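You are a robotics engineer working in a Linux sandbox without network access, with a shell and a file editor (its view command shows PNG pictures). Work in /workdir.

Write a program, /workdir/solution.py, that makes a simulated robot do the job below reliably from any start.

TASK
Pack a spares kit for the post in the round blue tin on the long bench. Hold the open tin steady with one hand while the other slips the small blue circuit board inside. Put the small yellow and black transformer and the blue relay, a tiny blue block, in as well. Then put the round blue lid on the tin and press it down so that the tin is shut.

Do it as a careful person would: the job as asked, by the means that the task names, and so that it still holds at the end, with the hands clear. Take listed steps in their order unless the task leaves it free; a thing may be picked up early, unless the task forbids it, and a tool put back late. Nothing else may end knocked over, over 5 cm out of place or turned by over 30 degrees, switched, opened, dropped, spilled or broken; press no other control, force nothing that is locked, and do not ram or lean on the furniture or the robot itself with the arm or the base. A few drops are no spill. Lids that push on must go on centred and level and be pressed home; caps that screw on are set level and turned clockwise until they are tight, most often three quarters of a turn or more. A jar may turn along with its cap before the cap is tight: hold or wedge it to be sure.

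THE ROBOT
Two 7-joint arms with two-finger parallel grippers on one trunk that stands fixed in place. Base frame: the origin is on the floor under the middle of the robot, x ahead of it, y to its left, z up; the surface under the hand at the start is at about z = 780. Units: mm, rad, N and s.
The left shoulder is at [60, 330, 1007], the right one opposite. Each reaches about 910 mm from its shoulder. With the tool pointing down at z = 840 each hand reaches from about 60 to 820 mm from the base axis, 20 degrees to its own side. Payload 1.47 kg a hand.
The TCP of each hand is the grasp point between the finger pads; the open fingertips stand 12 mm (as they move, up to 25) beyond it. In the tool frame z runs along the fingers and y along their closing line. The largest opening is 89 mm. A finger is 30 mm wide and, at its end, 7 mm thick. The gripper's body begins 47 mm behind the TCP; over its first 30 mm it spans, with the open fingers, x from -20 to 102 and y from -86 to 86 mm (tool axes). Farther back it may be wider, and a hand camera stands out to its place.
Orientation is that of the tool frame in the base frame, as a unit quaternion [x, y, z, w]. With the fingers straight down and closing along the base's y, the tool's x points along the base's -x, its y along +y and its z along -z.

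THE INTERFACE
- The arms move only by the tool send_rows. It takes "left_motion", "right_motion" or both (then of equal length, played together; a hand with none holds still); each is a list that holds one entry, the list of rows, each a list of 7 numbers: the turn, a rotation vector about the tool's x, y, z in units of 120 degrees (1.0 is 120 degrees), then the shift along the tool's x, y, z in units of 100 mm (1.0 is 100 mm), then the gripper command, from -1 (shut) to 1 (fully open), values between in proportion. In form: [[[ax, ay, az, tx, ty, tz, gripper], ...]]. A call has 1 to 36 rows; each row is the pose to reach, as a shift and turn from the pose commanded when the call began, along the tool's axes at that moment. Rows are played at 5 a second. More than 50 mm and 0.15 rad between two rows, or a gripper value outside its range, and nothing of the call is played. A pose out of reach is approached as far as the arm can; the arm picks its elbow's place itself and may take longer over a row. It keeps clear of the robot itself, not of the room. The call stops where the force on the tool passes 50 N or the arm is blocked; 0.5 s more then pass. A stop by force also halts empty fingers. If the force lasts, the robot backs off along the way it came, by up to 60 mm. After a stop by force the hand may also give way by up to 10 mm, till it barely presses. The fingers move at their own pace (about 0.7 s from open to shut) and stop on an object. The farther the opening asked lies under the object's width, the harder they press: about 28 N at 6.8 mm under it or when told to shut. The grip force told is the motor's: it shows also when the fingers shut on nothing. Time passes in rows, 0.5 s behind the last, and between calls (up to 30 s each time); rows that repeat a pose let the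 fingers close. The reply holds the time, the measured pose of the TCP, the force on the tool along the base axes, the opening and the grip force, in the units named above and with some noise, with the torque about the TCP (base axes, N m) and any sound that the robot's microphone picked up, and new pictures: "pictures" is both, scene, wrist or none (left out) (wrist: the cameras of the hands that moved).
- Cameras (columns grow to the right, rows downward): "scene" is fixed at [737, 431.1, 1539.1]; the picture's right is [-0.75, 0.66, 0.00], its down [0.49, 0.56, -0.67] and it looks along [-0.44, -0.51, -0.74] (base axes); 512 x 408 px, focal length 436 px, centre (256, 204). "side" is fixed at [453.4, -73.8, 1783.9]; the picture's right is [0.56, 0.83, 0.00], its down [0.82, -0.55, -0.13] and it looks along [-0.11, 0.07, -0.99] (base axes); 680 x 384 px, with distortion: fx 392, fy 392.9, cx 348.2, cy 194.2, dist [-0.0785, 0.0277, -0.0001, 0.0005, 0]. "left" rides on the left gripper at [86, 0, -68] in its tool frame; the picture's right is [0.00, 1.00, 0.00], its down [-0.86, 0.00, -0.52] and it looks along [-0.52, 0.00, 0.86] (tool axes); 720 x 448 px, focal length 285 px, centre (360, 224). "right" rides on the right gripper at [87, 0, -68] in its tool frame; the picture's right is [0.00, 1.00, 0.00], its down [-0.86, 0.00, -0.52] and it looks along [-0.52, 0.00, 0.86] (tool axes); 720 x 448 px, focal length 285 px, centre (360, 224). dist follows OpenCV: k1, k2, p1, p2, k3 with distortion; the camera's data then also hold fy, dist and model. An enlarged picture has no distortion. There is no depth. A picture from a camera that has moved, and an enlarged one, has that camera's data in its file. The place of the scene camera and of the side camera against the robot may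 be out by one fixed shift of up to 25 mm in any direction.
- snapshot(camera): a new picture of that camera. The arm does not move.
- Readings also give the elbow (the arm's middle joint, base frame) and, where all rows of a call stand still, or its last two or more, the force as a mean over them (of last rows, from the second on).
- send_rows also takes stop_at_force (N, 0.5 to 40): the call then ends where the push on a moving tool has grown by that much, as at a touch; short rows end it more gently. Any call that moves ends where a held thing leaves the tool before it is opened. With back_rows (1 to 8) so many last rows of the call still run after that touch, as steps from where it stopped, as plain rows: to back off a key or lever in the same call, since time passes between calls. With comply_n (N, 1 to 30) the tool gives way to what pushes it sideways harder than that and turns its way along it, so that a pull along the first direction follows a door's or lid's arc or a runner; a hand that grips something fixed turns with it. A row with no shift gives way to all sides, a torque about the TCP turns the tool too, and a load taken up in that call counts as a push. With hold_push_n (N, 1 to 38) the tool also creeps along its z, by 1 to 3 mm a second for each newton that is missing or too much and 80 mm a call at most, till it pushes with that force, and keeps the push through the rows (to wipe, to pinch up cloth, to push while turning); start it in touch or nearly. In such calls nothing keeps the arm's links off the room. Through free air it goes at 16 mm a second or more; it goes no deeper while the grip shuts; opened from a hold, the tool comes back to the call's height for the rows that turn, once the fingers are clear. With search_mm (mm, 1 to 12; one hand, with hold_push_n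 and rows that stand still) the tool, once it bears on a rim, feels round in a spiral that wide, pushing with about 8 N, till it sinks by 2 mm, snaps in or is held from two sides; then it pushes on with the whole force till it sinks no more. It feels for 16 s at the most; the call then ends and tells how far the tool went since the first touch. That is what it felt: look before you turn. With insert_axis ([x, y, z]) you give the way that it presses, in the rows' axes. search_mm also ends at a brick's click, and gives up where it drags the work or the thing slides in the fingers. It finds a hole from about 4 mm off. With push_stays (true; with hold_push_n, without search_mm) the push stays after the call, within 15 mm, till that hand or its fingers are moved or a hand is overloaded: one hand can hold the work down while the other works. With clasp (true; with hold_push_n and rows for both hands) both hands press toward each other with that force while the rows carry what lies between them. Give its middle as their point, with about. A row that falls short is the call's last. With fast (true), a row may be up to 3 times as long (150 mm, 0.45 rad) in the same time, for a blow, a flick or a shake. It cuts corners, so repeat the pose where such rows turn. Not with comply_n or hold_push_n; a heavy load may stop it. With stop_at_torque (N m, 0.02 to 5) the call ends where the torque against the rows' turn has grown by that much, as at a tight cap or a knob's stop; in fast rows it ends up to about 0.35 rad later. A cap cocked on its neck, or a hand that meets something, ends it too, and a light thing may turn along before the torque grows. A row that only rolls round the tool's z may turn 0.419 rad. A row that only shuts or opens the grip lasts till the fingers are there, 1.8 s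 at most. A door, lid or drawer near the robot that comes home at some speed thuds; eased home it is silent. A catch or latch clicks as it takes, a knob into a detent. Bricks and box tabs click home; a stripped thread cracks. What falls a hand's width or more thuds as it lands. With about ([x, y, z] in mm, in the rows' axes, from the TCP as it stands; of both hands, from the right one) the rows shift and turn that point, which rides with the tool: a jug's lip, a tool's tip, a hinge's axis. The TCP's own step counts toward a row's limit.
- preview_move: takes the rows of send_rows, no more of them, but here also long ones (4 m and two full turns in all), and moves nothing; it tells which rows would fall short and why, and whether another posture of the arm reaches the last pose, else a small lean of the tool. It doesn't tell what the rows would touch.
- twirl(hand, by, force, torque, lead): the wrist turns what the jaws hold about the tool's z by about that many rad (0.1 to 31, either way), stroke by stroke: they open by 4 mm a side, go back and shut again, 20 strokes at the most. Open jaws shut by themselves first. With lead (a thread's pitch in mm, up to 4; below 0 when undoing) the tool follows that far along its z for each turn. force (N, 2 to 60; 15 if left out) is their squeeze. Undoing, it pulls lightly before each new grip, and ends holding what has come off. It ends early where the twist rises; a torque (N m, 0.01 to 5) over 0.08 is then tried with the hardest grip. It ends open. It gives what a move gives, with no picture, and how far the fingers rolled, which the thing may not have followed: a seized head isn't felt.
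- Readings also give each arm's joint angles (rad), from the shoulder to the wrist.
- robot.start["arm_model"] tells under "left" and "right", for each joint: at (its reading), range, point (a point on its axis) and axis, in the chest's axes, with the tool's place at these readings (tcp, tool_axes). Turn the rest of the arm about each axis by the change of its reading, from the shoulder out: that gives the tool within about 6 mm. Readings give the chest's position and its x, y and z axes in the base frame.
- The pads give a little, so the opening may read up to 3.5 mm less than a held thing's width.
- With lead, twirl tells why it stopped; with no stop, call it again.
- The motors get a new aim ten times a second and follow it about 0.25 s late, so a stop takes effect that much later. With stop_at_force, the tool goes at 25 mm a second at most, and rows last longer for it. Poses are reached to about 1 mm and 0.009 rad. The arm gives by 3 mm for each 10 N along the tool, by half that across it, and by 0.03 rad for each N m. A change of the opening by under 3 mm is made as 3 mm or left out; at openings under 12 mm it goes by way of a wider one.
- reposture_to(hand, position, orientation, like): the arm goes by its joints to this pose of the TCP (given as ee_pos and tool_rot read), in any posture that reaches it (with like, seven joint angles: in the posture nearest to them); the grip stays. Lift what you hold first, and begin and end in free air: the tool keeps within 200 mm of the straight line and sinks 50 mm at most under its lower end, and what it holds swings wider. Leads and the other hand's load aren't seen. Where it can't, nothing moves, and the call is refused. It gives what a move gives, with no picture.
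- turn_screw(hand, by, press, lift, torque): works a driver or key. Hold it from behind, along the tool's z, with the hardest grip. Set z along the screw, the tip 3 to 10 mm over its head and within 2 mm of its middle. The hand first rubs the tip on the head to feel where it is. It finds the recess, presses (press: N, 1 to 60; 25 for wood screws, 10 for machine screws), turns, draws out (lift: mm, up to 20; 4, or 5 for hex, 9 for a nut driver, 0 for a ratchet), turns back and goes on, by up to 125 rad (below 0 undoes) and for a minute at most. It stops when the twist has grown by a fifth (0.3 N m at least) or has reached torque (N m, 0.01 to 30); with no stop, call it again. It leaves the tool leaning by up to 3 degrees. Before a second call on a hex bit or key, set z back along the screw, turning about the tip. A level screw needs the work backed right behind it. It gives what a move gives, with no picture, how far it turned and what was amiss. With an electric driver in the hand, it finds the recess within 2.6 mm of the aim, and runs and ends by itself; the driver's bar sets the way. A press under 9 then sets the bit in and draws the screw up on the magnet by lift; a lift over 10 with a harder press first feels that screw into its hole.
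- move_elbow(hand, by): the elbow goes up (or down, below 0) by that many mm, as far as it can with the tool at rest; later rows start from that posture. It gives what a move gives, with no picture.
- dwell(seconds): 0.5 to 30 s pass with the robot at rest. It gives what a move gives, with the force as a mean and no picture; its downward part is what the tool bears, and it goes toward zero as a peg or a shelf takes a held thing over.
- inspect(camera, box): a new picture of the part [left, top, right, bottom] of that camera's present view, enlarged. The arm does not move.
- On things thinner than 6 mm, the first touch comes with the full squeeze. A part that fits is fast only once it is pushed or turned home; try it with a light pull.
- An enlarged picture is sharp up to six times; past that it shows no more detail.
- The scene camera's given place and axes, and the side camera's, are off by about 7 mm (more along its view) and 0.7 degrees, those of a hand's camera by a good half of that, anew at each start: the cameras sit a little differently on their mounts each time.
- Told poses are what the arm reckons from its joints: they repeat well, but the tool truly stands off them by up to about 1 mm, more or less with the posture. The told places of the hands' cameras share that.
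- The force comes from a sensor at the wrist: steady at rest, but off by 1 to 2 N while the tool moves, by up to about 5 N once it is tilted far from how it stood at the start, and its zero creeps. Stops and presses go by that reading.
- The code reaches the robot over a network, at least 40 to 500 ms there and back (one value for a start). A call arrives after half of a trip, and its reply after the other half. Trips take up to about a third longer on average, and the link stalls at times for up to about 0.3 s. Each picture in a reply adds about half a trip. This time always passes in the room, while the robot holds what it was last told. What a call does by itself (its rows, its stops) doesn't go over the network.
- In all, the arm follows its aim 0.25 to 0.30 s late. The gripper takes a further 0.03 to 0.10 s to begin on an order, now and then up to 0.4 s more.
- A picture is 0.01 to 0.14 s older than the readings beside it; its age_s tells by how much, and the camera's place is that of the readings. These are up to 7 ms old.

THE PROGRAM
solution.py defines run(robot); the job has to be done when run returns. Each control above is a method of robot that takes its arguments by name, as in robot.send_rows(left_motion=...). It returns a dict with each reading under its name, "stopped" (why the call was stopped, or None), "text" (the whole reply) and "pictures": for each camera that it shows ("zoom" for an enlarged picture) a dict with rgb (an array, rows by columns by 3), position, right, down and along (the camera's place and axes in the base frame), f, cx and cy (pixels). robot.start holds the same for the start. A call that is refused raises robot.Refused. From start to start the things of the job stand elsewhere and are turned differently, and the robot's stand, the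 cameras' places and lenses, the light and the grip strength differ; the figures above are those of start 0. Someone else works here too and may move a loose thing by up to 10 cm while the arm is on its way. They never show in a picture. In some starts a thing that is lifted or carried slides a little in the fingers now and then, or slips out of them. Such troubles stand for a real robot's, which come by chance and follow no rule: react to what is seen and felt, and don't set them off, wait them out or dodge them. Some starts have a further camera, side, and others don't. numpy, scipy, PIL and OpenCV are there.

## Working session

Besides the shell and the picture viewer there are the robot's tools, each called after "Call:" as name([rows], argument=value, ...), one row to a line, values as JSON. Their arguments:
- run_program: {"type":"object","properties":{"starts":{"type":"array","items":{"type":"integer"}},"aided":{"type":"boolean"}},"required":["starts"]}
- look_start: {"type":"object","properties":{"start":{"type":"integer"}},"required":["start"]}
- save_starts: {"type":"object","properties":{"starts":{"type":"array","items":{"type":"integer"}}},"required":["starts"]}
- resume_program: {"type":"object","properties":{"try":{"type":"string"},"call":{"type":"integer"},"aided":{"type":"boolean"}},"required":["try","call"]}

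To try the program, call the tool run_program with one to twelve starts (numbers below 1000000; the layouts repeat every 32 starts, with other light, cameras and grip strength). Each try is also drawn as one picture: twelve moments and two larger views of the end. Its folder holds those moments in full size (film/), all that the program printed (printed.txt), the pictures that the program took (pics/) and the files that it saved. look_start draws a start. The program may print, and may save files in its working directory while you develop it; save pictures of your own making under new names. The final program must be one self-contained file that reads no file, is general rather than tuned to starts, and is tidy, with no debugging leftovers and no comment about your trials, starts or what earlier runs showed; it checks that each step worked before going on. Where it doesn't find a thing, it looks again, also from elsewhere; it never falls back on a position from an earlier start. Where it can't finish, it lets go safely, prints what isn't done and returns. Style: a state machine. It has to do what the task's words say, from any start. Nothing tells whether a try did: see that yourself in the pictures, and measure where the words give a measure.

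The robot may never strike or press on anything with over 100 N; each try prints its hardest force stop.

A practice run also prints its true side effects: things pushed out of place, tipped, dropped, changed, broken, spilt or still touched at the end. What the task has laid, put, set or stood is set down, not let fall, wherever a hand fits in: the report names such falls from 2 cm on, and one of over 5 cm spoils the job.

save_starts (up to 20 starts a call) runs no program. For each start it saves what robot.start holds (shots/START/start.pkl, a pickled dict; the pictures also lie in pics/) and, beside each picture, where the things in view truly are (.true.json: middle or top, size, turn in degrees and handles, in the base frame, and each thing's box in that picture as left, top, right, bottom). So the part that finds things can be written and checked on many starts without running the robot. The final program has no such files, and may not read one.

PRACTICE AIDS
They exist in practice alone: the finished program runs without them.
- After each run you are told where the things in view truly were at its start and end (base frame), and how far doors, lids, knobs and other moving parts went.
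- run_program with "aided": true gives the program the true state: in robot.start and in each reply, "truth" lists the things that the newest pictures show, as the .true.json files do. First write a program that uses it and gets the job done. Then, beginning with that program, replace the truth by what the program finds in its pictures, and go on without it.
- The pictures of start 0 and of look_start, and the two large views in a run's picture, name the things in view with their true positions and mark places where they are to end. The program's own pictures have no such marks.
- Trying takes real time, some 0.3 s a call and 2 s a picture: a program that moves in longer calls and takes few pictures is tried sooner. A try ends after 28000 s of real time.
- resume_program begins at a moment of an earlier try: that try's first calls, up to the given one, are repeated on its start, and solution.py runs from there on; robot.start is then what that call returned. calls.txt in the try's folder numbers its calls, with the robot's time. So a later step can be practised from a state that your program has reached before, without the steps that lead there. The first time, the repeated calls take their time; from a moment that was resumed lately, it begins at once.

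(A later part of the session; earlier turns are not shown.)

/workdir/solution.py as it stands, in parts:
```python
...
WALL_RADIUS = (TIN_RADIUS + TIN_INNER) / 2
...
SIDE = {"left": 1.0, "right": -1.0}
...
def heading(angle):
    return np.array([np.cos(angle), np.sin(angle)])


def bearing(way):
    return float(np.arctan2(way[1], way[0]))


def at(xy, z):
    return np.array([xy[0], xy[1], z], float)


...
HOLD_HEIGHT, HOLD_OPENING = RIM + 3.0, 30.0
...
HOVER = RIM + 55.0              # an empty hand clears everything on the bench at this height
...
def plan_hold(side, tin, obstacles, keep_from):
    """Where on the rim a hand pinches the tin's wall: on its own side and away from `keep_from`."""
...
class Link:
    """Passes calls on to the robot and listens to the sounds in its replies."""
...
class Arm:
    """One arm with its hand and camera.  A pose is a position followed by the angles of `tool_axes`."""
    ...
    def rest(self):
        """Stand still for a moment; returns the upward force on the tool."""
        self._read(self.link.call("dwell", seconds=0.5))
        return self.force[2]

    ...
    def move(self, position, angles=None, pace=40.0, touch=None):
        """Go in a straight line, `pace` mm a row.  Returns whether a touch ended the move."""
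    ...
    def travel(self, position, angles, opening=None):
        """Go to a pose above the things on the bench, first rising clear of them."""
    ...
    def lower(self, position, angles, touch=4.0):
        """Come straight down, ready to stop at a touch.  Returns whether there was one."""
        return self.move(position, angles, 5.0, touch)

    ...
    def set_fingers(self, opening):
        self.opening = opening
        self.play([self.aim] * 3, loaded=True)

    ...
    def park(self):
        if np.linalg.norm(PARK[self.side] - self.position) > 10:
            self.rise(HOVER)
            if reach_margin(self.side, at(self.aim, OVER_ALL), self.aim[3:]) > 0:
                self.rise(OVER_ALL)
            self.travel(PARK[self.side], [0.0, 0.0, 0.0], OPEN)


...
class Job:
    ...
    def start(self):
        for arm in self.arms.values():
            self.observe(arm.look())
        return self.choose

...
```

View /workdir/runs/044_start201/film.png

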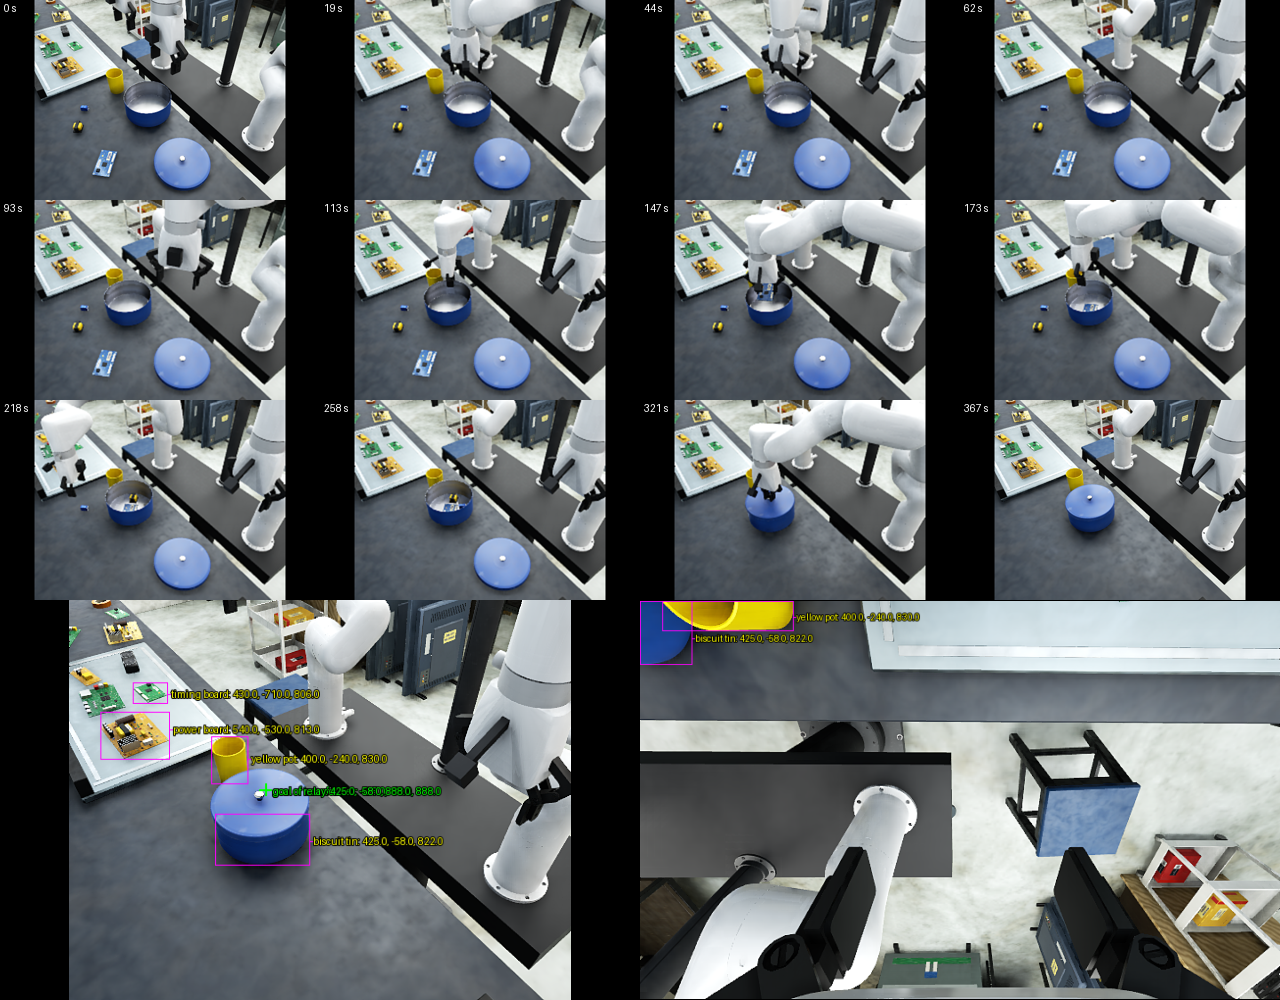

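```bash
cd /workdir && f=runs/044_start201/dbg.txt; (sed -n 87,118p $f; sed -n 270,365p $f) | sed -E "s/.*\('biscuit', (\[[^]]*\]), ([-0-9.]+).*/      TIN \1 \2/" | grep -v find_part | cut -c1-150; cat runs/044_start201/printed.txt; for s in 192 193 194 195 196 197 198 199 200 202 203; do echo -n "$s slide:"; grep -c "== slide_tin" runs/044_start$s/dbg.txt; done
```

```text
== choose right camera
 33 60.2 send_ r n12 fNone p[ 260.1 -480.3 1100.8] a[-0.1 -0.1 -0. ] F[ 0.2 -0.2  0.2] g88.9   
 34 61.6 move_ r n0 fNone p[ 260.3 -480.1 1100.6] a[-0.1 -0.2 -0. ] F[ 0.1 -0.3 -0.1] g88.9 ('ELBOW', array([-0.2, -0.8, -0.3]), [-114.1, -306.9, 1247
 35 65.2 send_ l n10 fNone p[352.9 -35.2 970.2] a[-51.3   0.2   0.1] F[-0.2  0.2 -0.5] g88.9   
 36 65.2 snaps l n0 fNone p[352.9 -35.2 970.2] a[-51.3   0.2   0.1] F[-0.2  0.2 -0.5] g88.9   
      TIN [353.0, -37.0, 822.0] 10.0
       find_tin [353.9 -37.9] s0.97
       find_tin [353.9 -37.9] s0.97
       plan_hold left [359.4  57.5 868. ] [176.7   0.    0. ] op30.0 w5.0 sc34.0 room0.0 awkFalse
 37 71.0 send_ l n18 fNone p[358.1  56.9 919.4] a[176.6   0.2   0.1] F[-0.3  0.  -0.3] g30.0   
 38 74.0 send_ l n11 f4.0 p[358.7  57.  867.7] a[176.6   0.2   0.1] F[ 0.1  0.3 -0.5] g30.0   
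 39 75.6 send_ l n3 fNone p[358.6  57.1 867.6] a[176.6   0.2   0.1] F[ 0.1  0.2 -0.5] g0.0   
 40 76.9 dwell l n0 fNone p[358.6  57.1 867.6] a[176.6   0.2   0.1] F[ 0.   0.2 -0.5] g0.0   
== recover board
 41 78.4 send_ l n3 fNone p[358.6  57.1 867.6] a[176.6   0.2   0.1] F[ 0.   0.3 -0.5] g30.0   
 42 79.8 send_ l n3 fNone p[358.   57.2 920.3] a[176.6   0.1   0.1] F[-0.2  0.1 -0.4] g30.0   
 43 81.4 send_ l n4 fNone p[358.5  57.1 999.7] a[176.6   0.1   0.1] F[-0.2 -0.1 -0.1] g30.0   
 44 86.2 send_ l n20 fNone p[ 286.7  275.5 1080.1] a[-36.6   0.3  -0.1] F[-0.5  0.  -0.2] g88.5   
 45 88.1 send_ l n5 fNone p[ 269.5  329.5 1099.7] a[0.2 0.  0.1] F[ 0.   0.  -0.5] g88.5   
 46 92.9 send_ l n20 fNone p[ 390.2  185.8 1116. ] a[-144.3   -0.1   -0.3] F[-0.3 -0.1 -0.5] g88.5   
 47 94.7 send_ l n5 fNone p[ 420.   150.3 1120.1] a[180.   -0.   -0.3] F[-0.5  0.2 -0.4] g88.5   
 48 94.7 snaps l n0 fNone p[ 420.   150.3 1120.1] a[180.   -0.   -0.3] F[-0.5  0.2 -0.4] g88.5   
      TIN [417.0, -92.0, 822.0] 10.0
       find_tin [419.  -94.5] s0.99
       find_lid [402.7 249.5]
== choose board
== pick_lid lid
125 254.9 send_ r n2 fNone p[ 410.   -89.5 1000.5] a[34.6  0.3  0.2] F[ 0.3  0.  -0.5] g88.9   
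126 257.9 send_ r n11 fNone p[ 260.8 -480.7 1099.8] a[ 0.5 -0.   0. ] F[ 0.1  0.2 -0.5] g88.9   
127 259.3 move_ r n0 fNone p[ 261.1 -480.4 1100. ] a[ 0.  -0.  -0.1] F[ 0.3  0.  -0.5] g88.9 ('ELBOW', array([-0.4, -0.8, -0.2]), [-101.0, -278.9, 125
128 263.3 send_ l n12 fNone p[409.4 -89.5 969.8] a[-50.1  -0.1  -0.2] F[ 0.   0.5 -0.4] g88.9   
129 263.3 snaps l n0 fNone p[409.4 -89.5 969.8] a[-50.1  -0.1  -0.2] F[ 0.   0.5 -0.4] g88.9   
      TIN [411.0, -90.0, 822.0] 14.0
       find_tin [412.2 -90.6] s0.98
       find_tin [412.2 -90.6] s0.98
== slide_tin lid
130 265.6 send_ l n1 fNone p[411.3 -90.6 969.9] a[-50.1  -0.1  -0. ] F[ 0.1  0.2 -0.3] g88.9   
131 265.6 snaps l n0 fNone p[411.3 -90.6 969.9] a[-50.1  -0.1  -0. ] F[ 0.1  0.2 -0.3] g88.9   
      TIN [411.0, -90.0, 822.0] 14.0
       find_tin [412.1 -90.5] s0.98
       find_tin [412.1 -90.5] s0.98
       plan_hold left [425.3   4.1 868. ] [-7.9  0.   0. ] op30.0 w5.0 sc32.7 room0.0 awkFalse
132 268.3 send_ l n6 fNone p[424.6   3.8 919.6] a[-8.  -0.3 -0.1] F[0.  0.2 0. ] g30.0   
133 271.3 send_ l n11 f4.0 p[424.4   3.4 868.4] a[-8.  -0.3 -0. ] F[0.3 0.5 0. ] g30.0   
134 273.1 send_ l n3 fNone p[424.3   3.3 868.4] a[-8.1 -0.3 -0.1] F[-0.7 -0.3  0. ] g3.1   
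135 274.5 dwell r n0 fNone p[ 261.1 -480.6 1099.9] a[ 0.  -0.  -0.1] F[ 0.2  0.  -0.4] g88.9   
136 274.5 snaps l n0 fNone p[424.3   3.3 868.4] a[-8.1 -0.3 -0.1] F[-0.5 -0.2  0. ] g3.1   
      TIN [417.0, -90.0, 822.0] 17.0
       find_held_tin [419.5 -92.1]
       plan_shift [433.1  33.  868. ]
137 277.4 send_ l n8 f12.0 p[432.2  33.2 868.3] a[-8.1 -0.3 -0.1] F[-0.3 -0.5  0.1] g3.1   
138 279.3 send_ l n3 fNone p[432.2  33.2 868.3] a[-7.7 -0.3 -0.1] F[ 0.3 -0.1 -0.3] g30.0   
139 280.7 send_ l n3 fNone p[432.3  33.3 920. ] a[-7.7 -0.3 -0.1] F[ 0.   0.6 -0.1] g30.0   
140 282.5 send_ l n5 fNone p[431.8  33.1 999.7] a[-7.7 -0.3 -0.1] F[ 0.2  0.2 -0.2] g30.0   
141 285.3 send_ l n9 fNone p[ 269.   330.1 1099.5] a[-0.2  0.1 -0.1] F[ 0.5  0.3 -0.4] g88.5   
142 289.3 send_ l n12 fNone p[419.6 -90.9 970.5] a[-49.6   0.2   0.4] F[ 0.3  0.4 -0.1] g88.9   
143 289.3 snaps l n0 fNone p[419.6 -90.9 970.5] a[-49.6   0.2   0.4] F[ 0.3  0.4 -0.1] g88.9   
      TIN [425.0, -60.0, 822.0] 17.0
       find_tin [425.6 -61. ] s0.90
144 291.6 send_ l n1 fNone p[425.8 -61.6 969. ] a[-46.8   0.1   0.3] F[0.1 0.6 0.1] g88.5   
145 291.6 snaps l n0 fNone p[425.8 -61.6 969. ] a[-46.8   0.1   0.3] F[0.1 0.6 0.1] g88.5   
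      TIN [425.0, -60.0, 822.0] 17.0
       find_tin [425.7 -61.3] s1.00
       find_tin [425.7 -61.3] s1.00
== pick_lid lid
146 293.1 send_ l n1 fNone p[425.6 -61.8 968.9] a[-46.8   0.1   0.3] F[0.1 0.6 0.1] g88.5   
147 293.1 snaps l n0 fNone p[425.6 -61.8 968.9] a[-46.8   0.1   0.3] F[0.1 0.6 0.1] g88.5   
      TIN [425.0, -60.0, 822.0] 17.0
       find_tin [425.6 -61.2] s0.99
       find_tin [425.6 -61.2] s0.99
148 296.8 send_ l n11 fNone p[403.4 249.8 939.7] a[27.5 -0.1 -0.1] F[ 0.1 -0.2 -0.3] g88.5   
149 296.8 snaps l n0 fNone p[403.4 249.8 939.7] a[27.5 -0.1 -0.1] F[ 0.1 -0.2 -0.3] g88.5   
      TIN [425.0, -60.0, 822.0] 17.0
       find_lid [400.4 248.4]
150 298.7 send_ l n1 fNone p[401.2 248.4 920.1] a[27.4 -0.   0. ] F[-0.1  0.  -0.3] g49.5   
151 303.3 send_ l n19 f4.0 p[400.6 248.7 827. ] a[27.5 -0.   0. ] F[0.  0.4 0.1] g49.5   
152 304.9 send_ l n3 fNone p[400.5 248.6 827.1] a[27.4 -0.1  0. ] F[-0.3  0.5  0.5] g20.3   
== fit_lid lid
153 307.1 send_ l n7 fNone p[400.4 248.  952.5] a[27.4 -0.   0. ] F[ 0.3  0.4 -1.3] g20.3   
154 310.1 send_ l n11 fNone p[426.4 -61.7 951.6] a[27.5 -0.1  0. ] F[-0.1  0.2 -1.3] g20.3   
155 310.1 snaps l n0 fNone p[426.4 -61.7 951.6] a[27.5 -0.1  0. ] F[-0.1  0.2 -1.3] g20.3   
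      TIN [425.0, -60.0, 822.0] 17.0
       lid_in_hand [-0.3 -0.2 45.3] [ 0.004 -0.005 -1.   ]
156 312.3 send_ l n5 f4.0 p[431.4 -72.2 933.7] a[27.4  0.4  6.6] F[ 0.   0.5 -1.4] g20.3   
157 314.7 send_ l n8 f4.0 p[431.6 -72.2 913.5] a[27.4  0.3  6.5] F[-0.3  0.4 -1.1] g20.3   
158 316.7 send_ l n6 f10.0 p[425.8 -61.9 914.5] a[27.5 -0.2  6.1] F[ 0.6 -1.2 -0.7] g20.3   
159 319.1 send_ l n8 f10.0 p[424.1 -58.5 902.4] a[27.7  0.4  0.5] F[ 0.   0.3 -1.2] g20.3   
160 321.1 send_ l n13 f4.0 p[424.2 -58.7 899.5] a[27.5  0.1  0.2] F[0.3 0.6 0.6] g20.3   stopped in row 6 (left hand): the force on the tool changed b
161 322.7 send_ l n3 fNone p[424.2 -58.7 899.6] a[27.5  0.2  0.2] F[0.4 0.3 0.4] g45.2   
== press_lid lid
162 323.9 send_ l n2 fNone p[424.2 -58.3 920.1] a[27.5  0.1  0.1] F[ 0.   0.4 -0.2] g45.2   
163 326.9 send_ l n11 fNone p[423.9 -58.1 925. ] a[-46.8  -0.    0.4] F[-0.2  0.2  0.1] g45.2   
164 328.7 send_ l n3 fNone p[424.  -58.1 924.2] a[-46.7  -0.    0.4] F[-0.1  0.3  0.1] g0.0   
165 330.0 dwell l n0 fNone p[424.  -58.1 924.2] a[-46.7  -0.    0.4] F[-0.2  0.4  0. ] g0.0   
166 331.3 send_ l n2 f4.0 p[424.2 -58.6 916.1] a[-46.7  -0.    0.4] F[-0.1  0.4  0.1] g0.0   
167 333.7 send_ l n13 f3.0 p[423.8 -58.3 910.4] a[-46.7   0.   -0.1] F[0.2 0.5 0.8] g0.0   stopped in row 8 (left hand): the force on the tool changed
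168 334.9 dwell l n0 fNone p[423.8 -58.3 910.4] a[-46.7   0.   -0.1] F[0.1 0.7 0.7] g0.0   
169 336.1 send_ l n2 fNone p[424.  -58.5 910.2] a[-46.7   0.1   0. ] F[-0.8  2.   5.4] g0.0   
170 337.3 dwell l n0 fNone p[424.  -58.5 910.2] a[-46.7   0.1   0. ] F[-0.8  2.   5.3] g0.0   
171 338.6 send_ l n2 fNone p[424.2 -58.8 909.3] a[-46.7   0.3  -0. ] F[-1.4  3.2 10.2] g0.0  snap 
172 339.8 dwell l n0 fNone p[424.2 -58.8 909.3] a[-46.7   0.3  -0. ] F[-1.3  3.1 10.1] g0.0   
173 340.8 send_ l n1 fNone p[424.2 -58.9 909.3] a[-46.7   0.3   0.1] F[-2.5  4.6 14. ] g0.0   
174 342.0 dwell l n0 fNone p[424.3 -58.9 909.3] a[-46.7   0.3   0.1] F[-2.5  4.6 14. ] g0.0   
175 344.3 send_ l n7 fNone p[423.9 -58.8 915.4] a[-46.7   0.   -0.1] F[0.2 0.7 0.2] g0.0   
== check_lid lid
176 345.2 send_ l n1 fNone p[424.1 -58.3 919.9] a[-46.7   0.   -0.1] F[-0.1  0.6 -0.4] g0.0   
177 347.0 send_ l n5 fNone p[423.2 -58.5 999.9] a[-46.7   0.   -0.1] F[ 0.   0.5 -0.4] g0.0   
178 350.2 send_ l n11 fNone p[ 271.1  330.5 1100.7] a[-0.1  0.  -0.1] F[ 0.   0.4 -0.1] g88.9   
179 354.8 send_ r n15 fNone p[ 415.5  -30.4 1069.9] a[105.3  -0.    0. ] F[ 0.1  0.1 -0.7] g88.9   
180 354.8 snaps r n0 fNone p[ 415.5  -30.4 1069.9] a[105.3  -0.    0. ] F[ 0.1  0.1 -0.7] g88.9   
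      TIN [425.0, -58.0, 822.0] 17.0
181 360.6 send_ r n19 fNone p[ 449.2  -74.9 1070. ] a[-31.6  -0.1   0.1] F[ 0.2 -0.3 -0.5] g88.9   
182 360.6 snaps r n0 fNone p[ 449.2  -74.9 1070. ] a[-31.6  -0.1   0.1] F[ 0.2 -0.3 -0.5] g88.9   
      TIN [425.0, -58.0, 822.0] 17.0
       find_tilted_lid [424.4 -56.8 853. ] [-0.001  0.014  1.   ] 0.94
== finish lid
183 365.4 send_ r n12 fNone p[ 259.9 -479.2 1100. ] a[ 0.1 -0.  -0.1] F[ 0.2 -0.2 -0.6] g88.9   
184 366.7 move_ r n0 fNone p[ 260.4 -479.1 1100. ] a[ 0.1 -0.  -0.1] F[ 0.1 -0.2 -0.5] g88.9 ('ELBOW', array([-0.3, -0.8, -0.2]), [-110.0, -295.1, 124
plan_part (board): the tin's wall is not between the fingers
The kit is packed and the tin is shut.
192 slide:0
193 slide:0
194 slide:1
195 slide:0
196 slide:1
197 slide:1
198 slide:1
199 slide:0
200 slide:1
202 slide:1
203 slide:0
```

```bash
cd /workdir && for s in 192 193 194 195 196 197 198 199 200 201 202 203; do echo "== $s"; grep -E "snaps.* 86[78]\.[0-9]\] |snaps.* 868\. \] |SHOVED|== slide_tin" runs/044_start$s/dbg.txt | awk '/snaps/{printf "%s:%s ", $4,$NF; next}{printf "[%s] ", $0}' | tr -s ' '; echo; grep truth runs/044_start$s/dbg.txt | sed -E "s/.*\('biscuit', \[([^]]*), 822.0\], ([-0-9.]+).*/(\1 t\2)/" | grep -v truth | sed 's/\.0//g' | uniq | tr '\n' ' '; echo; done
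```

```text
== 192
r:g5.5 [ SHOVED 30.0 80] r:g6.0 r:g6.0 
(357, -101 t85) (354, -103 t87) (422, -63 t88) (418, -63 t90) (418, -64 t90) (421, -66 t90) 
== 193
l:g4.8 [ SHOVED -55.0 66] r:g2.8 r:g2.8 
(335, -46 t106) (328, -46 t101) (367, -100 t102) (397, -50 t101) (402, -51 t99) (402, -52 t98) (402, -49 t99) 
== 194
l:g4.7 [ SHOVED -95.0 54] l:g6.5 l:g4.7 l:g4.7 [== slide_tin lid] r:g3.7 
(413, -146 t5) (416, -144 t7) (412, -197 t8) (412, -196 t8) (407, -194 t5) (406, -202 t0) (415, -173 t0) (411, -172 t-1) 
== 195
r:g3.5 [ SHOVED 35.0 78] r:g6.1 r:g6.1 
(302, -85 t114) (316, -152 t114) (322, -158 t109) (385, -112 t109) (383, -113 t111) (382, -113 t111) (386, -117 t110) 
== 196
l:g5.5 [ SHOVED -60.0 34] r:g6.2 r:g6.2 [== slide_tin lid] r:g2.7 
(333, -97 t3) (365, -144 t3) (384, -171 t3) (382, -175 t0) (399, -204 t0) (400, -205 t-1) (401, -205 t-1) (400, -205 t-1) (401, -206 t-1) (400, -206 t-1) (400, -177 t-2) (397, -175 t-2) 
== 197
l:g4.8 [ SHOVED -35.0 70] r:g2.7 r:g2.7 r:g2.7 r:g2.7 [== slide_tin lid] l:g2.7 
(350, -111 t112) (353, -111 t114) (410, -151 t114) (406, -149 t117) (405, -149 t117) (402, -147 t115) (402, -117 t115) (404, -120 t115) 
== 198
[ SHOVED -90.0 44] r:g4.9 r:g4.9 [== slide_tin lid] r:g2.9 
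(339, -166 t9) (347, -165 t13) (345, -208 t13) (349, -210 t11) (349, -210 t10) (349, -211 t10) (349, -182 t9) (345, -183 t10) 
== 199
l:g6.0 [ SHOVED 0.0 62] 
(403, -30 t-141) (404, -29 t-140) (466, -30 t-140) (470, -29 t-138) (470, -29 t-137) (475, -32 t-137) 
== 200
l:g4.0 [ SHOVED -40.0 72] r:g5.6 r:g6.5 r:g6.5 [== slide_tin lid] l:g5.6 
(481, -78 t4) (486, -73 t8) (541, -120 t8) (540, -121 t8) (539, -120 t9) (539, -121 t9) (540, -121 t8) (541, -123 t9) (569, -108 t9) (573, -110 t9) 
== 201
r:g2.7 r:g2.7 [== slide_tin lid] l:g3.1 
(353, -37 t10) (417, -92 t10) (411, -89 t14) (411, -90 t14) (417, -90 t17) (425, -60 t17) (425, -58 t17) 
== 202
l:g4.0 [ SHOVED -40.0 66] r:g5.9 r:g5.9 [== slide_tin lid] r:g4.3 
(420, -113 t-85) (413, -116 t-89) (465, -158 t-89) (466, -159 t-89) (466, -160 t-89) (462, -165 t-85) (477, -140 t-85) (481, -142 t-85) 
== 203
r:g3.2 [ SHOVED 25.0 92] r:g5.6 r:g5.6 
(377, -146 t-111) (383, -148 t-116) (467, -110 t-116) (416, -66 t-116) (413, -65 t-114) (416, -68 t-114) 
```

```bash
cd /workdir && python - <<'EOF'
import glob,re,numpy as np
rows=[]
for f in sorted(glob.glob('runs/*/dbg.txt')):
    t=open(f).read()
    tins=[(float(a),float(b),float(c)) for a,b,c in re.findall(r"\('biscuit', \[([-0-9.]+), ([-0-9.]+), [0-9.]+\], ([-0-9.]+)",t)]
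    gaps=[float(g) for g in re.findall(r"snaps [lr] n0 fNone p\[ *[-0-9.]+ +[-0-9.]+ +86[789]\.[0-9 ]\].* g([0-9.]+)",t)]
    if not tins or not gaps: continue
    d=np.hypot(tins[-1][0]-tins[0][0],tins[-1][1]-tins[0][1])
    rows.append((f.split('/')[1],round(d),gaps))
for r in rows:
    if r[1]>25: print(r)
g=np.array([max(r[2]) for r in rows]); print(len(g),np.histogram(g,bins=[0,2,2.5,3,3.5,4,5,6,7,10]))
EOF
```

```text
('017_start14', 74, [2.8, 2.8])
('017_start9', 97, [6.5, 6.5])
('022_start0', 77, [2.7, 2.7, 2.7, 2.7, 2.7, 2.7, 2.7, 2.7, 2.7, 2.7, 2.7, 2.7, 2.7, 2.7, 2.7, 2.7, 2.7, 2.7, 2.7])
('022_start2', 97, [6.4, 6.4, 6.4, 6.4, 6.4, 6.4, 6.4, 6.4, 6.4, 6.4, 6.4, 6.1, 5.6, 3.2, 2.9, 2.9, 2.9, 2.9, 2.9, 2.9])
('022_start20', 29, [6.0, 5.6, 4.0, 2.8, 2.8, 2.8, 2.8, 2.8, 2.8, 2.8, 2.8, 2.8, 2.8, 2.8, 2.8, 2.8, 2.8, 2.8, 2.8, 2.8, 2.8])
('022_start21', 53, [2.9, 2.9, 2.9, 2.9, 2.9, 2.9, 2.9, 2.9, 2.9, 2.9, 2.9, 2.9, 2.9, 2.9, 2.9, 2.9, 2.9, 2.9, 2.9, 2.9, 2.9])
('022_start22', 26, [2.7, 2.7, 2.7, 2.7, 2.7, 2.7, 2.7, 2.7, 2.7, 2.7, 2.7, 2.7, 2.7, 2.7, 2.7, 2.7, 2.7, 2.7, 2.7, 2.7, 2.7])
('023_start22', 54, [2.7, 6.2, 5.9, 5.9, 5.9])
('026_start27', 44, [6.3, 6.3])
('032_start148', 85, [2.9, 2.9])
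('033_start154', 82, [6.4, 6.4, 5.2, 5.2])
('035_start29', 103, [6.4, 6.4, 6.4])
('043_start40011', 30, [6.4])
('044_start192', 73, [5.5, 6.0, 6.0])
('044_start193', 67, [4.8, 2.8, 2.8])
('044_start194', 26, [4.7, 6.5, 4.7, 4.7, 3.7])
('044_start195', 90, [3.5, 6.1, 6.1])
('044_start196', 101, [5.5, 6.2, 6.2, 2.7])
('044_start197', 55, [4.8, 2.7, 2.7, 2.7, 2.7, 2.7])
('044_start199', 72, [6.0])
('044_start200', 97, [4.0, 5.6, 6.5, 6.5, 5.6])
('044_start201', 75, [2.7, 2.7, 3.1])
('044_start202', 68, [4.0, 5.9, 5.9, 4.3])
('044_start203', 87, [3.2, 5.6, 5.6])
100 (array([ 0,  0, 25,  2,  5, 18, 10, 40,  0]), array([ 0. ,  2. ,  2.5,  3. ,  3.5,  4. ,  5. ,  6. ,  7. , 10. ]))
```

```bash
cd /workdir && cat > dev/probe2.py <<'EOF'

def run(robot):
    link=Link(robot); arms={s:Arm(link,s) for s in SIDE}; rng=np.random.default_rng()
    t=[t for t in robot.start['truth'] if t['name']=='biscuit tin'][0]; tin=np.array(t['centre'][:2])
    arms['right'].park(); a=arms['left']
    h=plan_hold('left',tin,[],np.array([600.,-100]))
    a.travel(at(h.position,HOVER),h.angles,h.opening); a.lower(h.position,h.angles); a.set_fingers(0.0); r=robot.dwell(seconds=0.5); a.rest()
    d=rng.choice([35,45,60]); g=a.gap
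    a.move(h.position+[d,0,0],pace=4.0,touch=12.0)
    print('gap',g,a.gap,'grip',r['left_grip_force'],'slid',d,'rel',round(np.degrees(bearing(h.position[:2]-tin))-t['yaw'],1)%360)
    a.set_fingers(30.0); a.park()
EOF
cat src/*.py dev/probe2.py > solution.py && python -m py_compile solution.py
```

```text
(no output)
```

Call:
run_program(starts=[0,1,3,4,5,7,9,10], aided=true)

```text
start 0: the program ran to its end; ended at 30 s after 14 calls; force stops 0; side effects: none; picture: runs/045_start0/film.png
truly, at the start (base frame, mm): timing board middle [650.0, 22.0, 786.0], turned 148.0 degrees; biscuit tin middle [357.0, -101.0, 822.0], turned 85.0 degrees; transformer middle [542.0, 3.0, 795.0], turned -137.0 degrees; relay middle [531.0, -249.0, 790.0], turned -113.0 degrees; yellow pot middle [400.0, -340.0, 830.0], turned 180.0 degrees; lid middle [400.0, 150.0, 797.0], turned 180.0 degrees
truly, at the end (base frame, mm): timing board middle [650.0, 22.0, 786.0], turned 148.0 degrees; biscuit tin middle [405.0, -100.0, 822.0], turned 87.0 degrees; transformer middle [542.0, 3.0, 795.0], turned -137.0 degrees; relay middle [531.0, -249.0, 790.0], turned -113.0 degrees; yellow pot middle [400.0, -340.0, 830.0], turned 180.0 degrees; lid middle [400.0, 150.0, 797.0], turned 180.0 degrees; power board middle [540.0, -630.0, 813.0], turned -87.0 degrees
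gap 5.7 5.7 grip 26.9 slid 45 rel 356.1

start 1: the program ran to its end; ended at 31 s after 15 calls; force stops 0; side effects: none; picture: runs/045_start1/film.png
truly, at the start (base frame, mm): timing board middle [617.0, 31.0, 786.0], turned 169.0 degrees; biscuit tin middle [335.0, -46.0, 822.0], turned 106.0 degrees; transformer middle [640.0, 122.0, 795.0], turned 173.0 degrees; relay middle [539.0, -128.0, 790.0], turned 33.0 degrees; yellow pot middle [400.0, -240.0, 830.0], turned 180.0 degrees; lid middle [400.0, 250.0, 797.0], turned 180.0 degrees
truly, at the end (base frame, mm): timing board middle [617.0, 31.0, 786.0], turned 169.0 degrees; biscuit tin middle [366.0, -45.0, 822.0], turned 103.0 degrees; transformer middle [640.0, 122.0, 795.0], turned 173.0 degrees; relay middle [539.0, -128.0, 790.0], turned 33.0 degrees; lid middle [400.0, 250.0, 797.0], turned 180.0 degrees; yellow pot middle [400.0, -240.0, 830.0], turned 180.0 degrees; power board middle [540.0, -530.0, 813.0], turned -87.0 degrees; timing board middle [430.0, -710.0, 806.0], turned -85.0 degrees
gap 5.2 5.2 grip 26.8 slid 35 rel 340.1

start 3: the program ran to its end; ended at 32 s after 14 calls; force stops 0; side effects: none; picture: runs/045_start3/film.png
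truly, at the start (base frame, mm): timing board middle [539.0, -86.0, 786.0], turned -28.0 degrees; biscuit tin middle [302.0, -85.0, 822.0], turned 114.0 degrees; transformer middle [517.0, 124.0, 795.0], turned 93.0 degrees; relay middle [596.0, -188.0, 790.0], turned 107.0 degrees; yellow pot middle [350.0, -290.0, 830.0], turned 180.0 degrees; lid middle [350.0, 200.0, 797.0], turned 180.0 degrees
truly, at the end (base frame, mm): timing board middle [539.0, -86.0, 786.0], turned -28.0 degrees; biscuit tin middle [366.0, -85.0, 822.0], turned 116.0 degrees; transformer middle [517.0, 124.0, 795.0], turned 93.0 degrees; relay middle [596.0, -188.0, 790.0], turned 107.0 degrees; lid middle [350.0, 200.0, 797.0], turned 180.0 degrees; yellow pot middle [350.0, -290.0, 830.0], turned 180.0 degrees; power board middle [490.0, -580.0, 813.0], turned -87.0 degrees; timing board middle [380.0, -760.0, 806.0], turned -85.0 degrees
gap 5.3 5.3 grip 26.8 slid 60 rel 328.8

start 4: the program ran to its end; ended at 31 s after 15 calls; force stops 0; side effects: none; picture: runs/045_start4/film.png
truly, at the start (base frame, mm): timing board middle [522.0, -58.0, 786.0], turned -56.0 degrees; biscuit tin middle [333.0, -97.0, 822.0], turned 3.0 degrees; transformer middle [617.0, -37.0, 795.0], turned 106.0 degrees; relay middle [596.0, -163.0, 790.0], turned 149.0 degrees; lid middle [400.0, 150.0, 797.0], turned 180.0 degrees; yellow pot middle [400.0, -340.0, 830.0], turned 180.0 degrees
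truly, at the end (base frame, mm): timing board middle [522.0, -58.0, 786.0], turned -56.0 degrees; biscuit tin middle [377.0, -96.0, 822.0], turned 3.0 degrees; transformer middle [617.0, -37.0, 795.0], turned 106.0 degrees; relay middle [596.0, -163.0, 790.0], turned 149.0 degrees; yellow pot middle [400.0, -340.0, 830.0], turned 180.0 degrees; lid middle [400.0, 150.0, 797.0], turned 180.0 degrees; power board middle [540.0, -630.0, 813.0], turned -87.0 degrees
gap 6.5 6.5 grip 28.2 slid 45 rel 78.5

start 5: the program ran to its end; ended at 31 s after 15 calls; force stops 0; side effects: none; picture: runs/045_start5/film.png
truly, at the start (base frame, mm): timing board middle [635.0, 102.0, 786.0], turned 168.0 degrees; biscuit tin middle [350.0, -111.0, 822.0], turned 112.0 degrees; transformer middle [542.0, 64.0, 795.0], turned 70.0 degrees; relay middle [530.0, -196.0, 790.0], turned -79.0 degrees; yellow pot middle [400.0, -290.0, 830.0], turned 180.0 degrees; lid middle [400.0, 200.0, 797.0], turned 180.0 degrees
truly, at the end (base frame, mm): timing board middle [635.0, 102.0, 786.0], turned 168.0 degrees; biscuit tin middle [400.0, -110.0, 822.0], turned 115.0 degrees; transformer middle [542.0, 64.0, 795.0], turned 70.0 degrees; relay middle [530.0, -196.0, 790.0], turned -79.0 degrees; lid middle [400.0, 200.0, 797.0], turned 180.0 degrees; yellow pot middle [400.0, -290.0, 830.0], turned 180.0 degrees; power board middle [540.0, -580.0, 813.0], turned -87.0 degrees; timing board middle [430.0, -760.0, 806.0], turned -85.0 degrees
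gap 4.8 4.8 grip 27.1 slid 45 rel 328.2

start 7: the program ran to its end; ended at 32 s after 15 calls; force stops 0; side effects: none; picture: runs/045_start7/film.png
truly, at the start (base frame, mm): timing board middle [625.0, -47.0, 786.0], turned -174.0 degrees; biscuit tin middle [403.0, -30.0, 822.0], turned -141.0 degrees; transformer middle [686.0, 96.0, 795.0], turned -2.0 degrees; relay middle [648.0, 17.0, 790.0], turned -30.0 degrees; yellow pot middle [450.0, -240.0, 830.0], turned 180.0 degrees; lid middle [450.0, 250.0, 797.0], turned 180.0 degrees
truly, at the end (base frame, mm): timing board middle [625.0, -47.0, 786.0], turned -174.0 degrees; biscuit tin middle [440.0, -30.0, 822.0], turned -139.0 degrees; transformer middle [686.0, 96.0, 795.0], turned -2.0 degrees; relay middle [648.0, 17.0, 790.0], turned -30.0 degrees; lid middle [450.0, 250.0, 797.0], turned 180.0 degrees; yellow pot middle [450.0, -240.0, 830.0], turned 180.0 degrees; power board middle [590.0, -530.0, 813.0], turned -87.0 degrees
gap 5.9 5.9 grip 27.6 slid 35 rel 228.4

start 9: the program ran to its end; ended at 29 s after 14 calls; force stops 0; side effects: none; picture: runs/045_start9/film.png
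truly, at the start (base frame, mm): timing board middle [622.0, 91.0, 786.0], turned 46.0 degrees; biscuit tin middle [353.0, -37.0, 822.0], turned 10.0 degrees; transformer middle [642.0, -115.0, 795.0], turned 53.0 degrees; relay middle [578.0, -202.0, 790.0], turned 139.0 degrees; yellow pot middle [400.0, -240.0, 830.0], turned 180.0 degrees; lid middle [400.0, 250.0, 797.0], turned 180.0 degrees
truly, at the end (base frame, mm): timing board middle [622.0, 91.0, 786.0], turned 46.0 degrees; biscuit tin middle [398.0, -36.0, 822.0], turned 10.0 degrees; transformer middle [642.0, -115.0, 795.0], turned 53.0 degrees; relay middle [578.0, -202.0, 790.0], turned 139.0 degrees; lid middle [400.0, 250.0, 797.0], turned 180.0 degrees; yellow pot middle [400.0, -240.0, 830.0], turned 180.0 degrees; power board middle [540.0, -530.0, 813.0], turned -87.0 degrees; timing board middle [430.0, -710.0, 806.0], turned -85.0 degrees
gap 6.5 6.5 grip 28.2 slid 45 rel 76.8

start 10: the program ran to its end; ended at 32 s after 15 calls; force stops 0; side effects: none; picture: runs/045_start10/film.png
truly, at the start (base frame, mm): timing board middle [548.0, 128.0, 786.0], turned -87.0 degrees; biscuit tin middle [420.0, -113.0, 822.0], turned -85.0 degrees; transformer middle [638.0, 114.0, 795.0], turned 134.0 degrees; relay middle [554.0, -236.0, 790.0], turned 63.0 degrees; yellow pot middle [400.0, -290.0, 830.0], turned 180.0 degrees; lid middle [400.0, 200.0, 797.0], turned 180.0 degrees
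truly, at the end (base frame, mm): timing board middle [548.0, 128.0, 786.0], turned -87.0 degrees; biscuit tin middle [452.0, -113.0, 822.0], turned -86.0 degrees; transformer middle [638.0, 114.0, 795.0], turned 134.0 degrees; relay middle [554.0, -236.0, 790.0], turned 63.0 degrees; lid middle [400.0, 200.0, 797.0], turned 180.0 degrees; yellow pot middle [400.0, -290.0, 830.0], turned 180.0 degrees; power board middle [540.0, -580.0, 813.0], turned -87.0 degrees; timing board middle [430.0, -760.0, 806.0], turned -85.0 degrees
gap 6.0 6.4 grip 28.0 slid 35 rel 183.1
```

```bash
cd /workdir && cat > dev/probe2.py <<'EOF'

def run(robot):
    link=Link(robot); arms={s:Arm(link,s) for s in SIDE}
    t=[t for t in robot.start['truth'] if t['name']=='biscuit tin'][0]; tin=np.array(t['centre'][:2])
    arms['right'].park(); a=arms['left']
    P=360/14; w=np.radians(t['yaw']+P/2+P*round((90-t['yaw']-P/2)/P))
    pos=at(tin+WALL_RADIUS*heading(w),HOLD_HEIGHT); ang=np.array([w-np.pi/2,0,0])
    a.travel(at(pos,HOVER),ang,30.0); a.lower(pos,ang); a.set_fingers(0.0); r=robot.dwell(seconds=0.5); a.rest()
    d={357:28,335:40,302:65,333:60}[round(tin[0])]; g=a.gap
    a.move(pos+[d,0,0],pace=4.0,touch=12.0)
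    print('gap',g,a.gap,'grip',r['left_grip_force'],'slid',d); print(r['text'][:600])
    a.set_fingers(30.0); a.park()
EOF
cat src/*.py dev/probe2.py > solution.py && python -m py_compile solution.py
```

```text
(no output)
```

Call:
run_program(starts=[0,1,3,4], aided=true)

```text
start 0: the program ran to its end; ended at 31 s after 15 calls; force stops 0; side effects: none; picture: runs/046_start0/film.png
truly, at the start (base frame, mm): timing board middle [650.0, 22.0, 786.0], turned 148.0 degrees; biscuit tin middle [357.0, -101.0, 822.0], turned 85.0 degrees; transformer middle [542.0, 3.0, 795.0], turned -137.0 degrees; relay middle [531.0, -249.0, 790.0], turned -113.0 degrees; yellow pot middle [400.0, -340.0, 830.0], turned 180.0 degrees; lid middle [400.0, 150.0, 797.0], turned 180.0 degrees
truly, at the end (base frame, mm): timing board middle [650.0, 22.0, 786.0], turned 148.0 degrees; biscuit tin middle [357.0, -163.0, 822.0], turned 86.0 degrees; transformer middle [542.0, 3.0, 795.0], turned -137.0 degrees; relay middle [531.0, -249.0, 790.0], turned -113.0 degrees; yellow pot middle [400.0, -340.0, 830.0], turned 180.0 degrees; lid middle [400.0, 150.0, 797.0], turned 180.0 degrees; power board middle [540.0, -630.0, 813.0], turned -87.0 degrees
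gap 0.0 0.0 grip 22.5 slid 28
clock: 19.4
left_ee_pos: [344.1, -6.4, 867.9]
left_tool_rot: [0.998, 0.069, -0.002, 0.0]
left_force: [0.3, -0.1, 0.3]
left_mean force: [0.1, 0.07, 0.23]
left_torque: [0.02, 0.03, 0.0]
left_finger_gap: 0.0
left_grip_force: 22.5
left_joint angles: [0.574, 0.044, 0.297, 2.299, -0.014, 0.803, 1.019]
left_elbow: [105.0, 283.1, 1298.0]
right_ee_pos: [260.0, -479.9, 1099.9]
right_tool_rot: [1.0, 0.003, 0.0, 0.0]
right_force: [-0.1, 0.2, 0.1]
right_mean force: [-0.03, 0.08, 0.1]
right_torque: [-0.03, -0.02, -0.01]
right_finger_gap: 88.8
right_grip_force: 0.0
right_joint angles: [-0.468, -0.77, -0.105,

start 1: the program ran to its end; ended at 31 s after 15 calls; force stops 0; side effects: none; picture: runs/046_start1/film.png
truly, at the start (base frame, mm): timing board middle [617.0, 31.0, 786.0], turned 169.0 degrees; biscuit tin middle [335.0, -46.0, 822.0], turned 106.0 degrees; transformer middle [640.0, 122.0, 795.0], turned 173.0 degrees; relay middle [539.0, -128.0, 790.0], turned 33.0 degrees; yellow pot middle [400.0, -240.0, 830.0], turned 180.0 degrees; lid middle [400.0, 250.0, 797.0], turned 180.0 degrees
truly, at the end (base frame, mm): timing board middle [617.0, 31.0, 786.0], turned 169.0 degrees; biscuit tin middle [375.0, -45.0, 822.0], turned 106.0 degrees; transformer middle [640.0, 122.0, 795.0], turned 173.0 degrees; relay middle [539.0, -128.0, 790.0], turned 33.0 degrees; lid middle [400.0, 250.0, 797.0], turned 180.0 degrees; yellow pot middle [400.0, -240.0, 830.0], turned 180.0 degrees; power board middle [540.0, -530.0, 813.0], turned -87.0 degrees; timing board middle [430.0, -710.0, 806.0], turned -85.0 degrees
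gap 3.0 3.0 grip 25.2 slid 40
clock: 19.5
left_ee_pos: [329.8, 49.2, 868.0]
left_tool_rot: [1.0, 0.026, 0.0, 0.001]
left_force: [0.0, 0.6, 0.2]
left_mean force: [-0.03, 0.6, 0.67]
left_torque: [0.05, -0.02, 0.01]
left_finger_gap: 3.0
left_grip_force: 25.2
left_joint angles: [0.709, -0.119, 0.096, 2.482, 0.017, 0.777, 0.845]
left_elbow: [70.0, 315.1, 1304.0]
right_ee_pos: [260.0, -479.4, 1099.7]
right_tool_rot: [1.0, 0.001, -0.003, 0.0]
right_force: [0.1, -0.1, 0.0]
right_mean force: [0.05, -0.15, -0.03]
right_torque: [0.01, 0.02, 0.02]
right_finger_gap: 88.8
right_grip_force: 0.1
right_joint angles: [-0.251, -0.792, -0.229

start 3: the program ran to its end; ended at 33 s after 14 calls; force stops 0; side effects: none; picture: runs/046_start3/film.png
truly, at the start (base frame, mm): timing board middle [539.0, -86.0, 786.0], turned -28.0 degrees; biscuit tin middle [302.0, -85.0, 822.0], turned 114.0 degrees; transformer middle [517.0, 124.0, 795.0], turned 93.0 degrees; relay middle [596.0, -188.0, 790.0], turned 107.0 degrees; yellow pot middle [350.0, -290.0, 830.0], turned 180.0 degrees; lid middle [350.0, 200.0, 797.0], turned 180.0 degrees
truly, at the end (base frame, mm): timing board middle [539.0, -86.0, 786.0], turned -28.0 degrees; biscuit tin middle [367.0, -83.0, 822.0], turned 114.0 degrees; transformer middle [517.0, 124.0, 795.0], turned 93.0 degrees; relay middle [596.0, -188.0, 790.0], turned 107.0 degrees; lid middle [350.0, 200.0, 797.0], turned 180.0 degrees; yellow pot middle [350.0, -290.0, 830.0], turned 180.0 degrees; power board middle [490.0, -580.0, 813.0], turned -87.0 degrees; timing board middle [380.0, -760.0, 806.0], turned -85.0 degrees
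gap 2.7 2.7 grip 25.2 slid 65
clock: 20.2
left_ee_pos: [283.3, 8.7, 867.7]
left_tool_rot: [0.995, 0.098, -0.002, 0.0]
left_force: [0.0, -0.7, 0.1]
left_mean force: [-0.14, -0.72, 0.15]
left_torque: [-0.04, -0.01, 0.0]
left_finger_gap: 2.7
left_grip_force: 25.2
left_joint angles: [0.332, -0.134, 0.628, 2.471, 0.119, 0.785, 1.066]
left_elbow: [53.1, 299.9, 1302.9]
right_ee_pos: [259.9, -479.8, 1100.5]
right_tool_rot: [1.0, 0.0, 0.001, 0.002]
right_force: [0.1, 0.2, -0.4]
right_mean force: [0.1, 0.12, -0.27]
right_torque: [-0.04, 0.02, -0.01]
right_finger_gap: 88.7
right_grip_force: 0.0
right_joint angles: [-0.222, -0.805, -0

start 4: the program ran to its end; ended at 32 s after 15 calls; force stops 0; side effects: none; picture: runs/046_start4/film.png
truly, at the start (base frame, mm): timing board middle [522.0, -58.0, 786.0], turned -56.0 degrees; biscuit tin middle [333.0, -97.0, 822.0], turned 3.0 degrees; transformer middle [617.0, -37.0, 795.0], turned 106.0 degrees; relay middle [596.0, -163.0, 790.0], turned 149.0 degrees; lid middle [400.0, 150.0, 797.0], turned 180.0 degrees; yellow pot middle [400.0, -340.0, 830.0], turned 180.0 degrees
truly, at the end (base frame, mm): timing board middle [522.0, -58.0, 786.0], turned -56.0 degrees; biscuit tin middle [393.0, -95.0, 822.0], turned 3.0 degrees; transformer middle [617.0, -37.0, 795.0], turned 106.0 degrees; relay middle [596.0, -163.0, 790.0], turned 149.0 degrees; yellow pot middle [400.0, -340.0, 830.0], turned 180.0 degrees; lid middle [400.0, 150.0, 797.0], turned 180.0 degrees; power board middle [540.0, -630.0, 813.0], turned -87.0 degrees
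gap 2.9 2.9 grip 25.4 slid 60
clock: 19.0
left_ee_pos: [327.5, -1.5, 868.3]
left_tool_rot: [1.0, 0.026, 0.001, 0.001]
left_force: [0.3, 0.9, 0.2]
left_mean force: [0.39, 0.75, 0.5]
left_torque: [-0.02, 0.08, -0.02]
left_finger_gap: 2.9
left_grip_force: 25.4
left_joint angles: [0.833, -0.003, 0.061, 2.354, -0.002, 0.791, 0.946]
left_elbow: [92.1, 289.9, 1299.9]
right_ee_pos: [260.4, -479.9, 1100.0]
right_tool_rot: [1.0, 0.003, -0.001, -0.002]
right_force: [0.0, -0.1, 0.0]
right_mean force: [0.11, -0.01, -0.01]
right_torque: [0.02, 0.01, 0.0]
right_finger_gap: 88.7
right_grip_force: 0.1
right_joint angles: [-0.386, -0.775, -
```

```bash
cd /workdir && printf 'def run(robot):\n    pass\n' > solution.py; grep -n -E " (94\.[79]|174\.[24]|263\.[35]|285\.3|274\.[57]) s" runs/044_start201/calls.txt
```

```text
47:47 94.7 s send_rows
48:48 94.9 s snapshot
85:85 174.2 s move_elbow
86:86 174.4 s snapshot
128:128 263.3 s send_rows
129:129 263.5 s snapshot
135:135 274.5 s dwell
141:141 285.3 s send_rows
```

Call:
resume_program(try="044_start201", call=48, aided=true)

```text
start 201: the program ran to its end; ended at 95 s after 0 calls; force stops 0; side effects: none; picture: runs/047_start201/film.png
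truly, at the start (base frame, mm): timing board middle [622.0, 91.0, 786.0], turned 46.0 degrees; biscuit tin middle [353.0, -37.0, 822.0], turned 10.0 degrees; transformer middle [642.0, -115.0, 795.0], turned 53.0 degrees; relay middle [578.0, -202.0, 790.0], turned 139.0 degrees; yellow pot middle [400.0, -240.0, 830.0], turned 180.0 degrees; lid middle [400.0, 250.0, 797.0], turned 180.0 degrees
truly, at the end (base frame, mm): timing board middle [622.0, 91.0, 786.0], turned 46.0 degrees; biscuit tin middle [417.0, -92.0, 822.0], turned 10.0 degrees; transformer middle [642.0, -115.0, 795.0], turned 53.0 degrees; relay middle [578.0, -202.0, 790.0], turned 139.0 degrees; lid middle [400.0, 250.0, 797.0], turned 180.0 degrees; yellow pot middle [400.0, -240.0, 830.0], turned 180.0 degrees; power board middle [540.0, -530.0, 813.0], turned -87.0 degrees; timing board middle [430.0, -710.0, 806.0], turned -85.0 degrees
```

Call:
resume_program(try="044_start201", call=129, aided=true)

```text
start 201: the program ran to its end; ended at 264 s after 0 calls; force stops 0; side effects: none; picture: runs/048_start201/film.png
truly, at the start (base frame, mm): timing board middle [622.0, 91.0, 786.0], turned 46.0 degrees; biscuit tin middle [353.0, -37.0, 822.0], turned 10.0 degrees; transformer middle [642.0, -115.0, 795.0], turned 53.0 degrees; relay middle [578.0, -202.0, 790.0], turned 139.0 degrees; yellow pot middle [400.0, -240.0, 830.0], turned 180.0 degrees; lid middle [400.0, 250.0, 797.0], turned 180.0 degrees
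truly, at the end (base frame, mm): timing board middle [431.0, -66.0, 790.0], turned 50.0 degrees; biscuit tin middle [411.0, -90.0, 822.0], turned 14.0 degrees; transformer middle [376.0, -124.0, 799.0], turned 44.0 degrees; relay middle [368.0, -58.0, 794.0], turned 144.0 degrees; yellow pot middle [400.0, -240.0, 830.0], turned 180.0 degrees; lid middle [400.0, 250.0, 797.0], turned 180.0 degrees; power board middle [540.0, -530.0, 813.0], turned -87.0 degrees; timing board middle [430.0, -710.0, 806.0], turned -85.0 degrees
```

Call:
resume_program(try="044_start201", call=143, aided=true)

```text
start 201: the program ran to its end; ended at 290 s after 0 calls; force stops 0; side effects: biscuit tin was pushed out of place; picture: runs/049_start201/film.png
truly, at the start (base frame, mm): timing board middle [622.0, 91.0, 786.0], turned 46.0 degrees; biscuit tin middle [353.0, -37.0, 822.0], turned 10.0 degrees; transformer middle [642.0, -115.0, 795.0], turned 53.0 degrees; relay middle [578.0, -202.0, 790.0], turned 139.0 degrees; yellow pot middle [400.0, -240.0, 830.0], turned 180.0 degrees; lid middle [400.0, 250.0, 797.0], turned 180.0 degrees
truly, at the end (base frame, mm): timing board middle [443.0, -39.0, 790.0], turned 54.0 degrees; biscuit tin middle [425.0, -60.0, 822.0], turned 17.0 degrees; transformer middle [394.0, -105.0, 799.0], turned 49.0 degrees; relay middle [379.0, -37.0, 794.0], turned 148.0 degrees; yellow pot middle [400.0, -240.0, 830.0], turned 180.0 degrees; lid middle [400.0, 250.0, 797.0], turned 180.0 degrees; power board middle [540.0, -530.0, 813.0], turned -87.0 degrees; timing board middle [430.0, -710.0, 806.0], turned -85.0 degrees
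```

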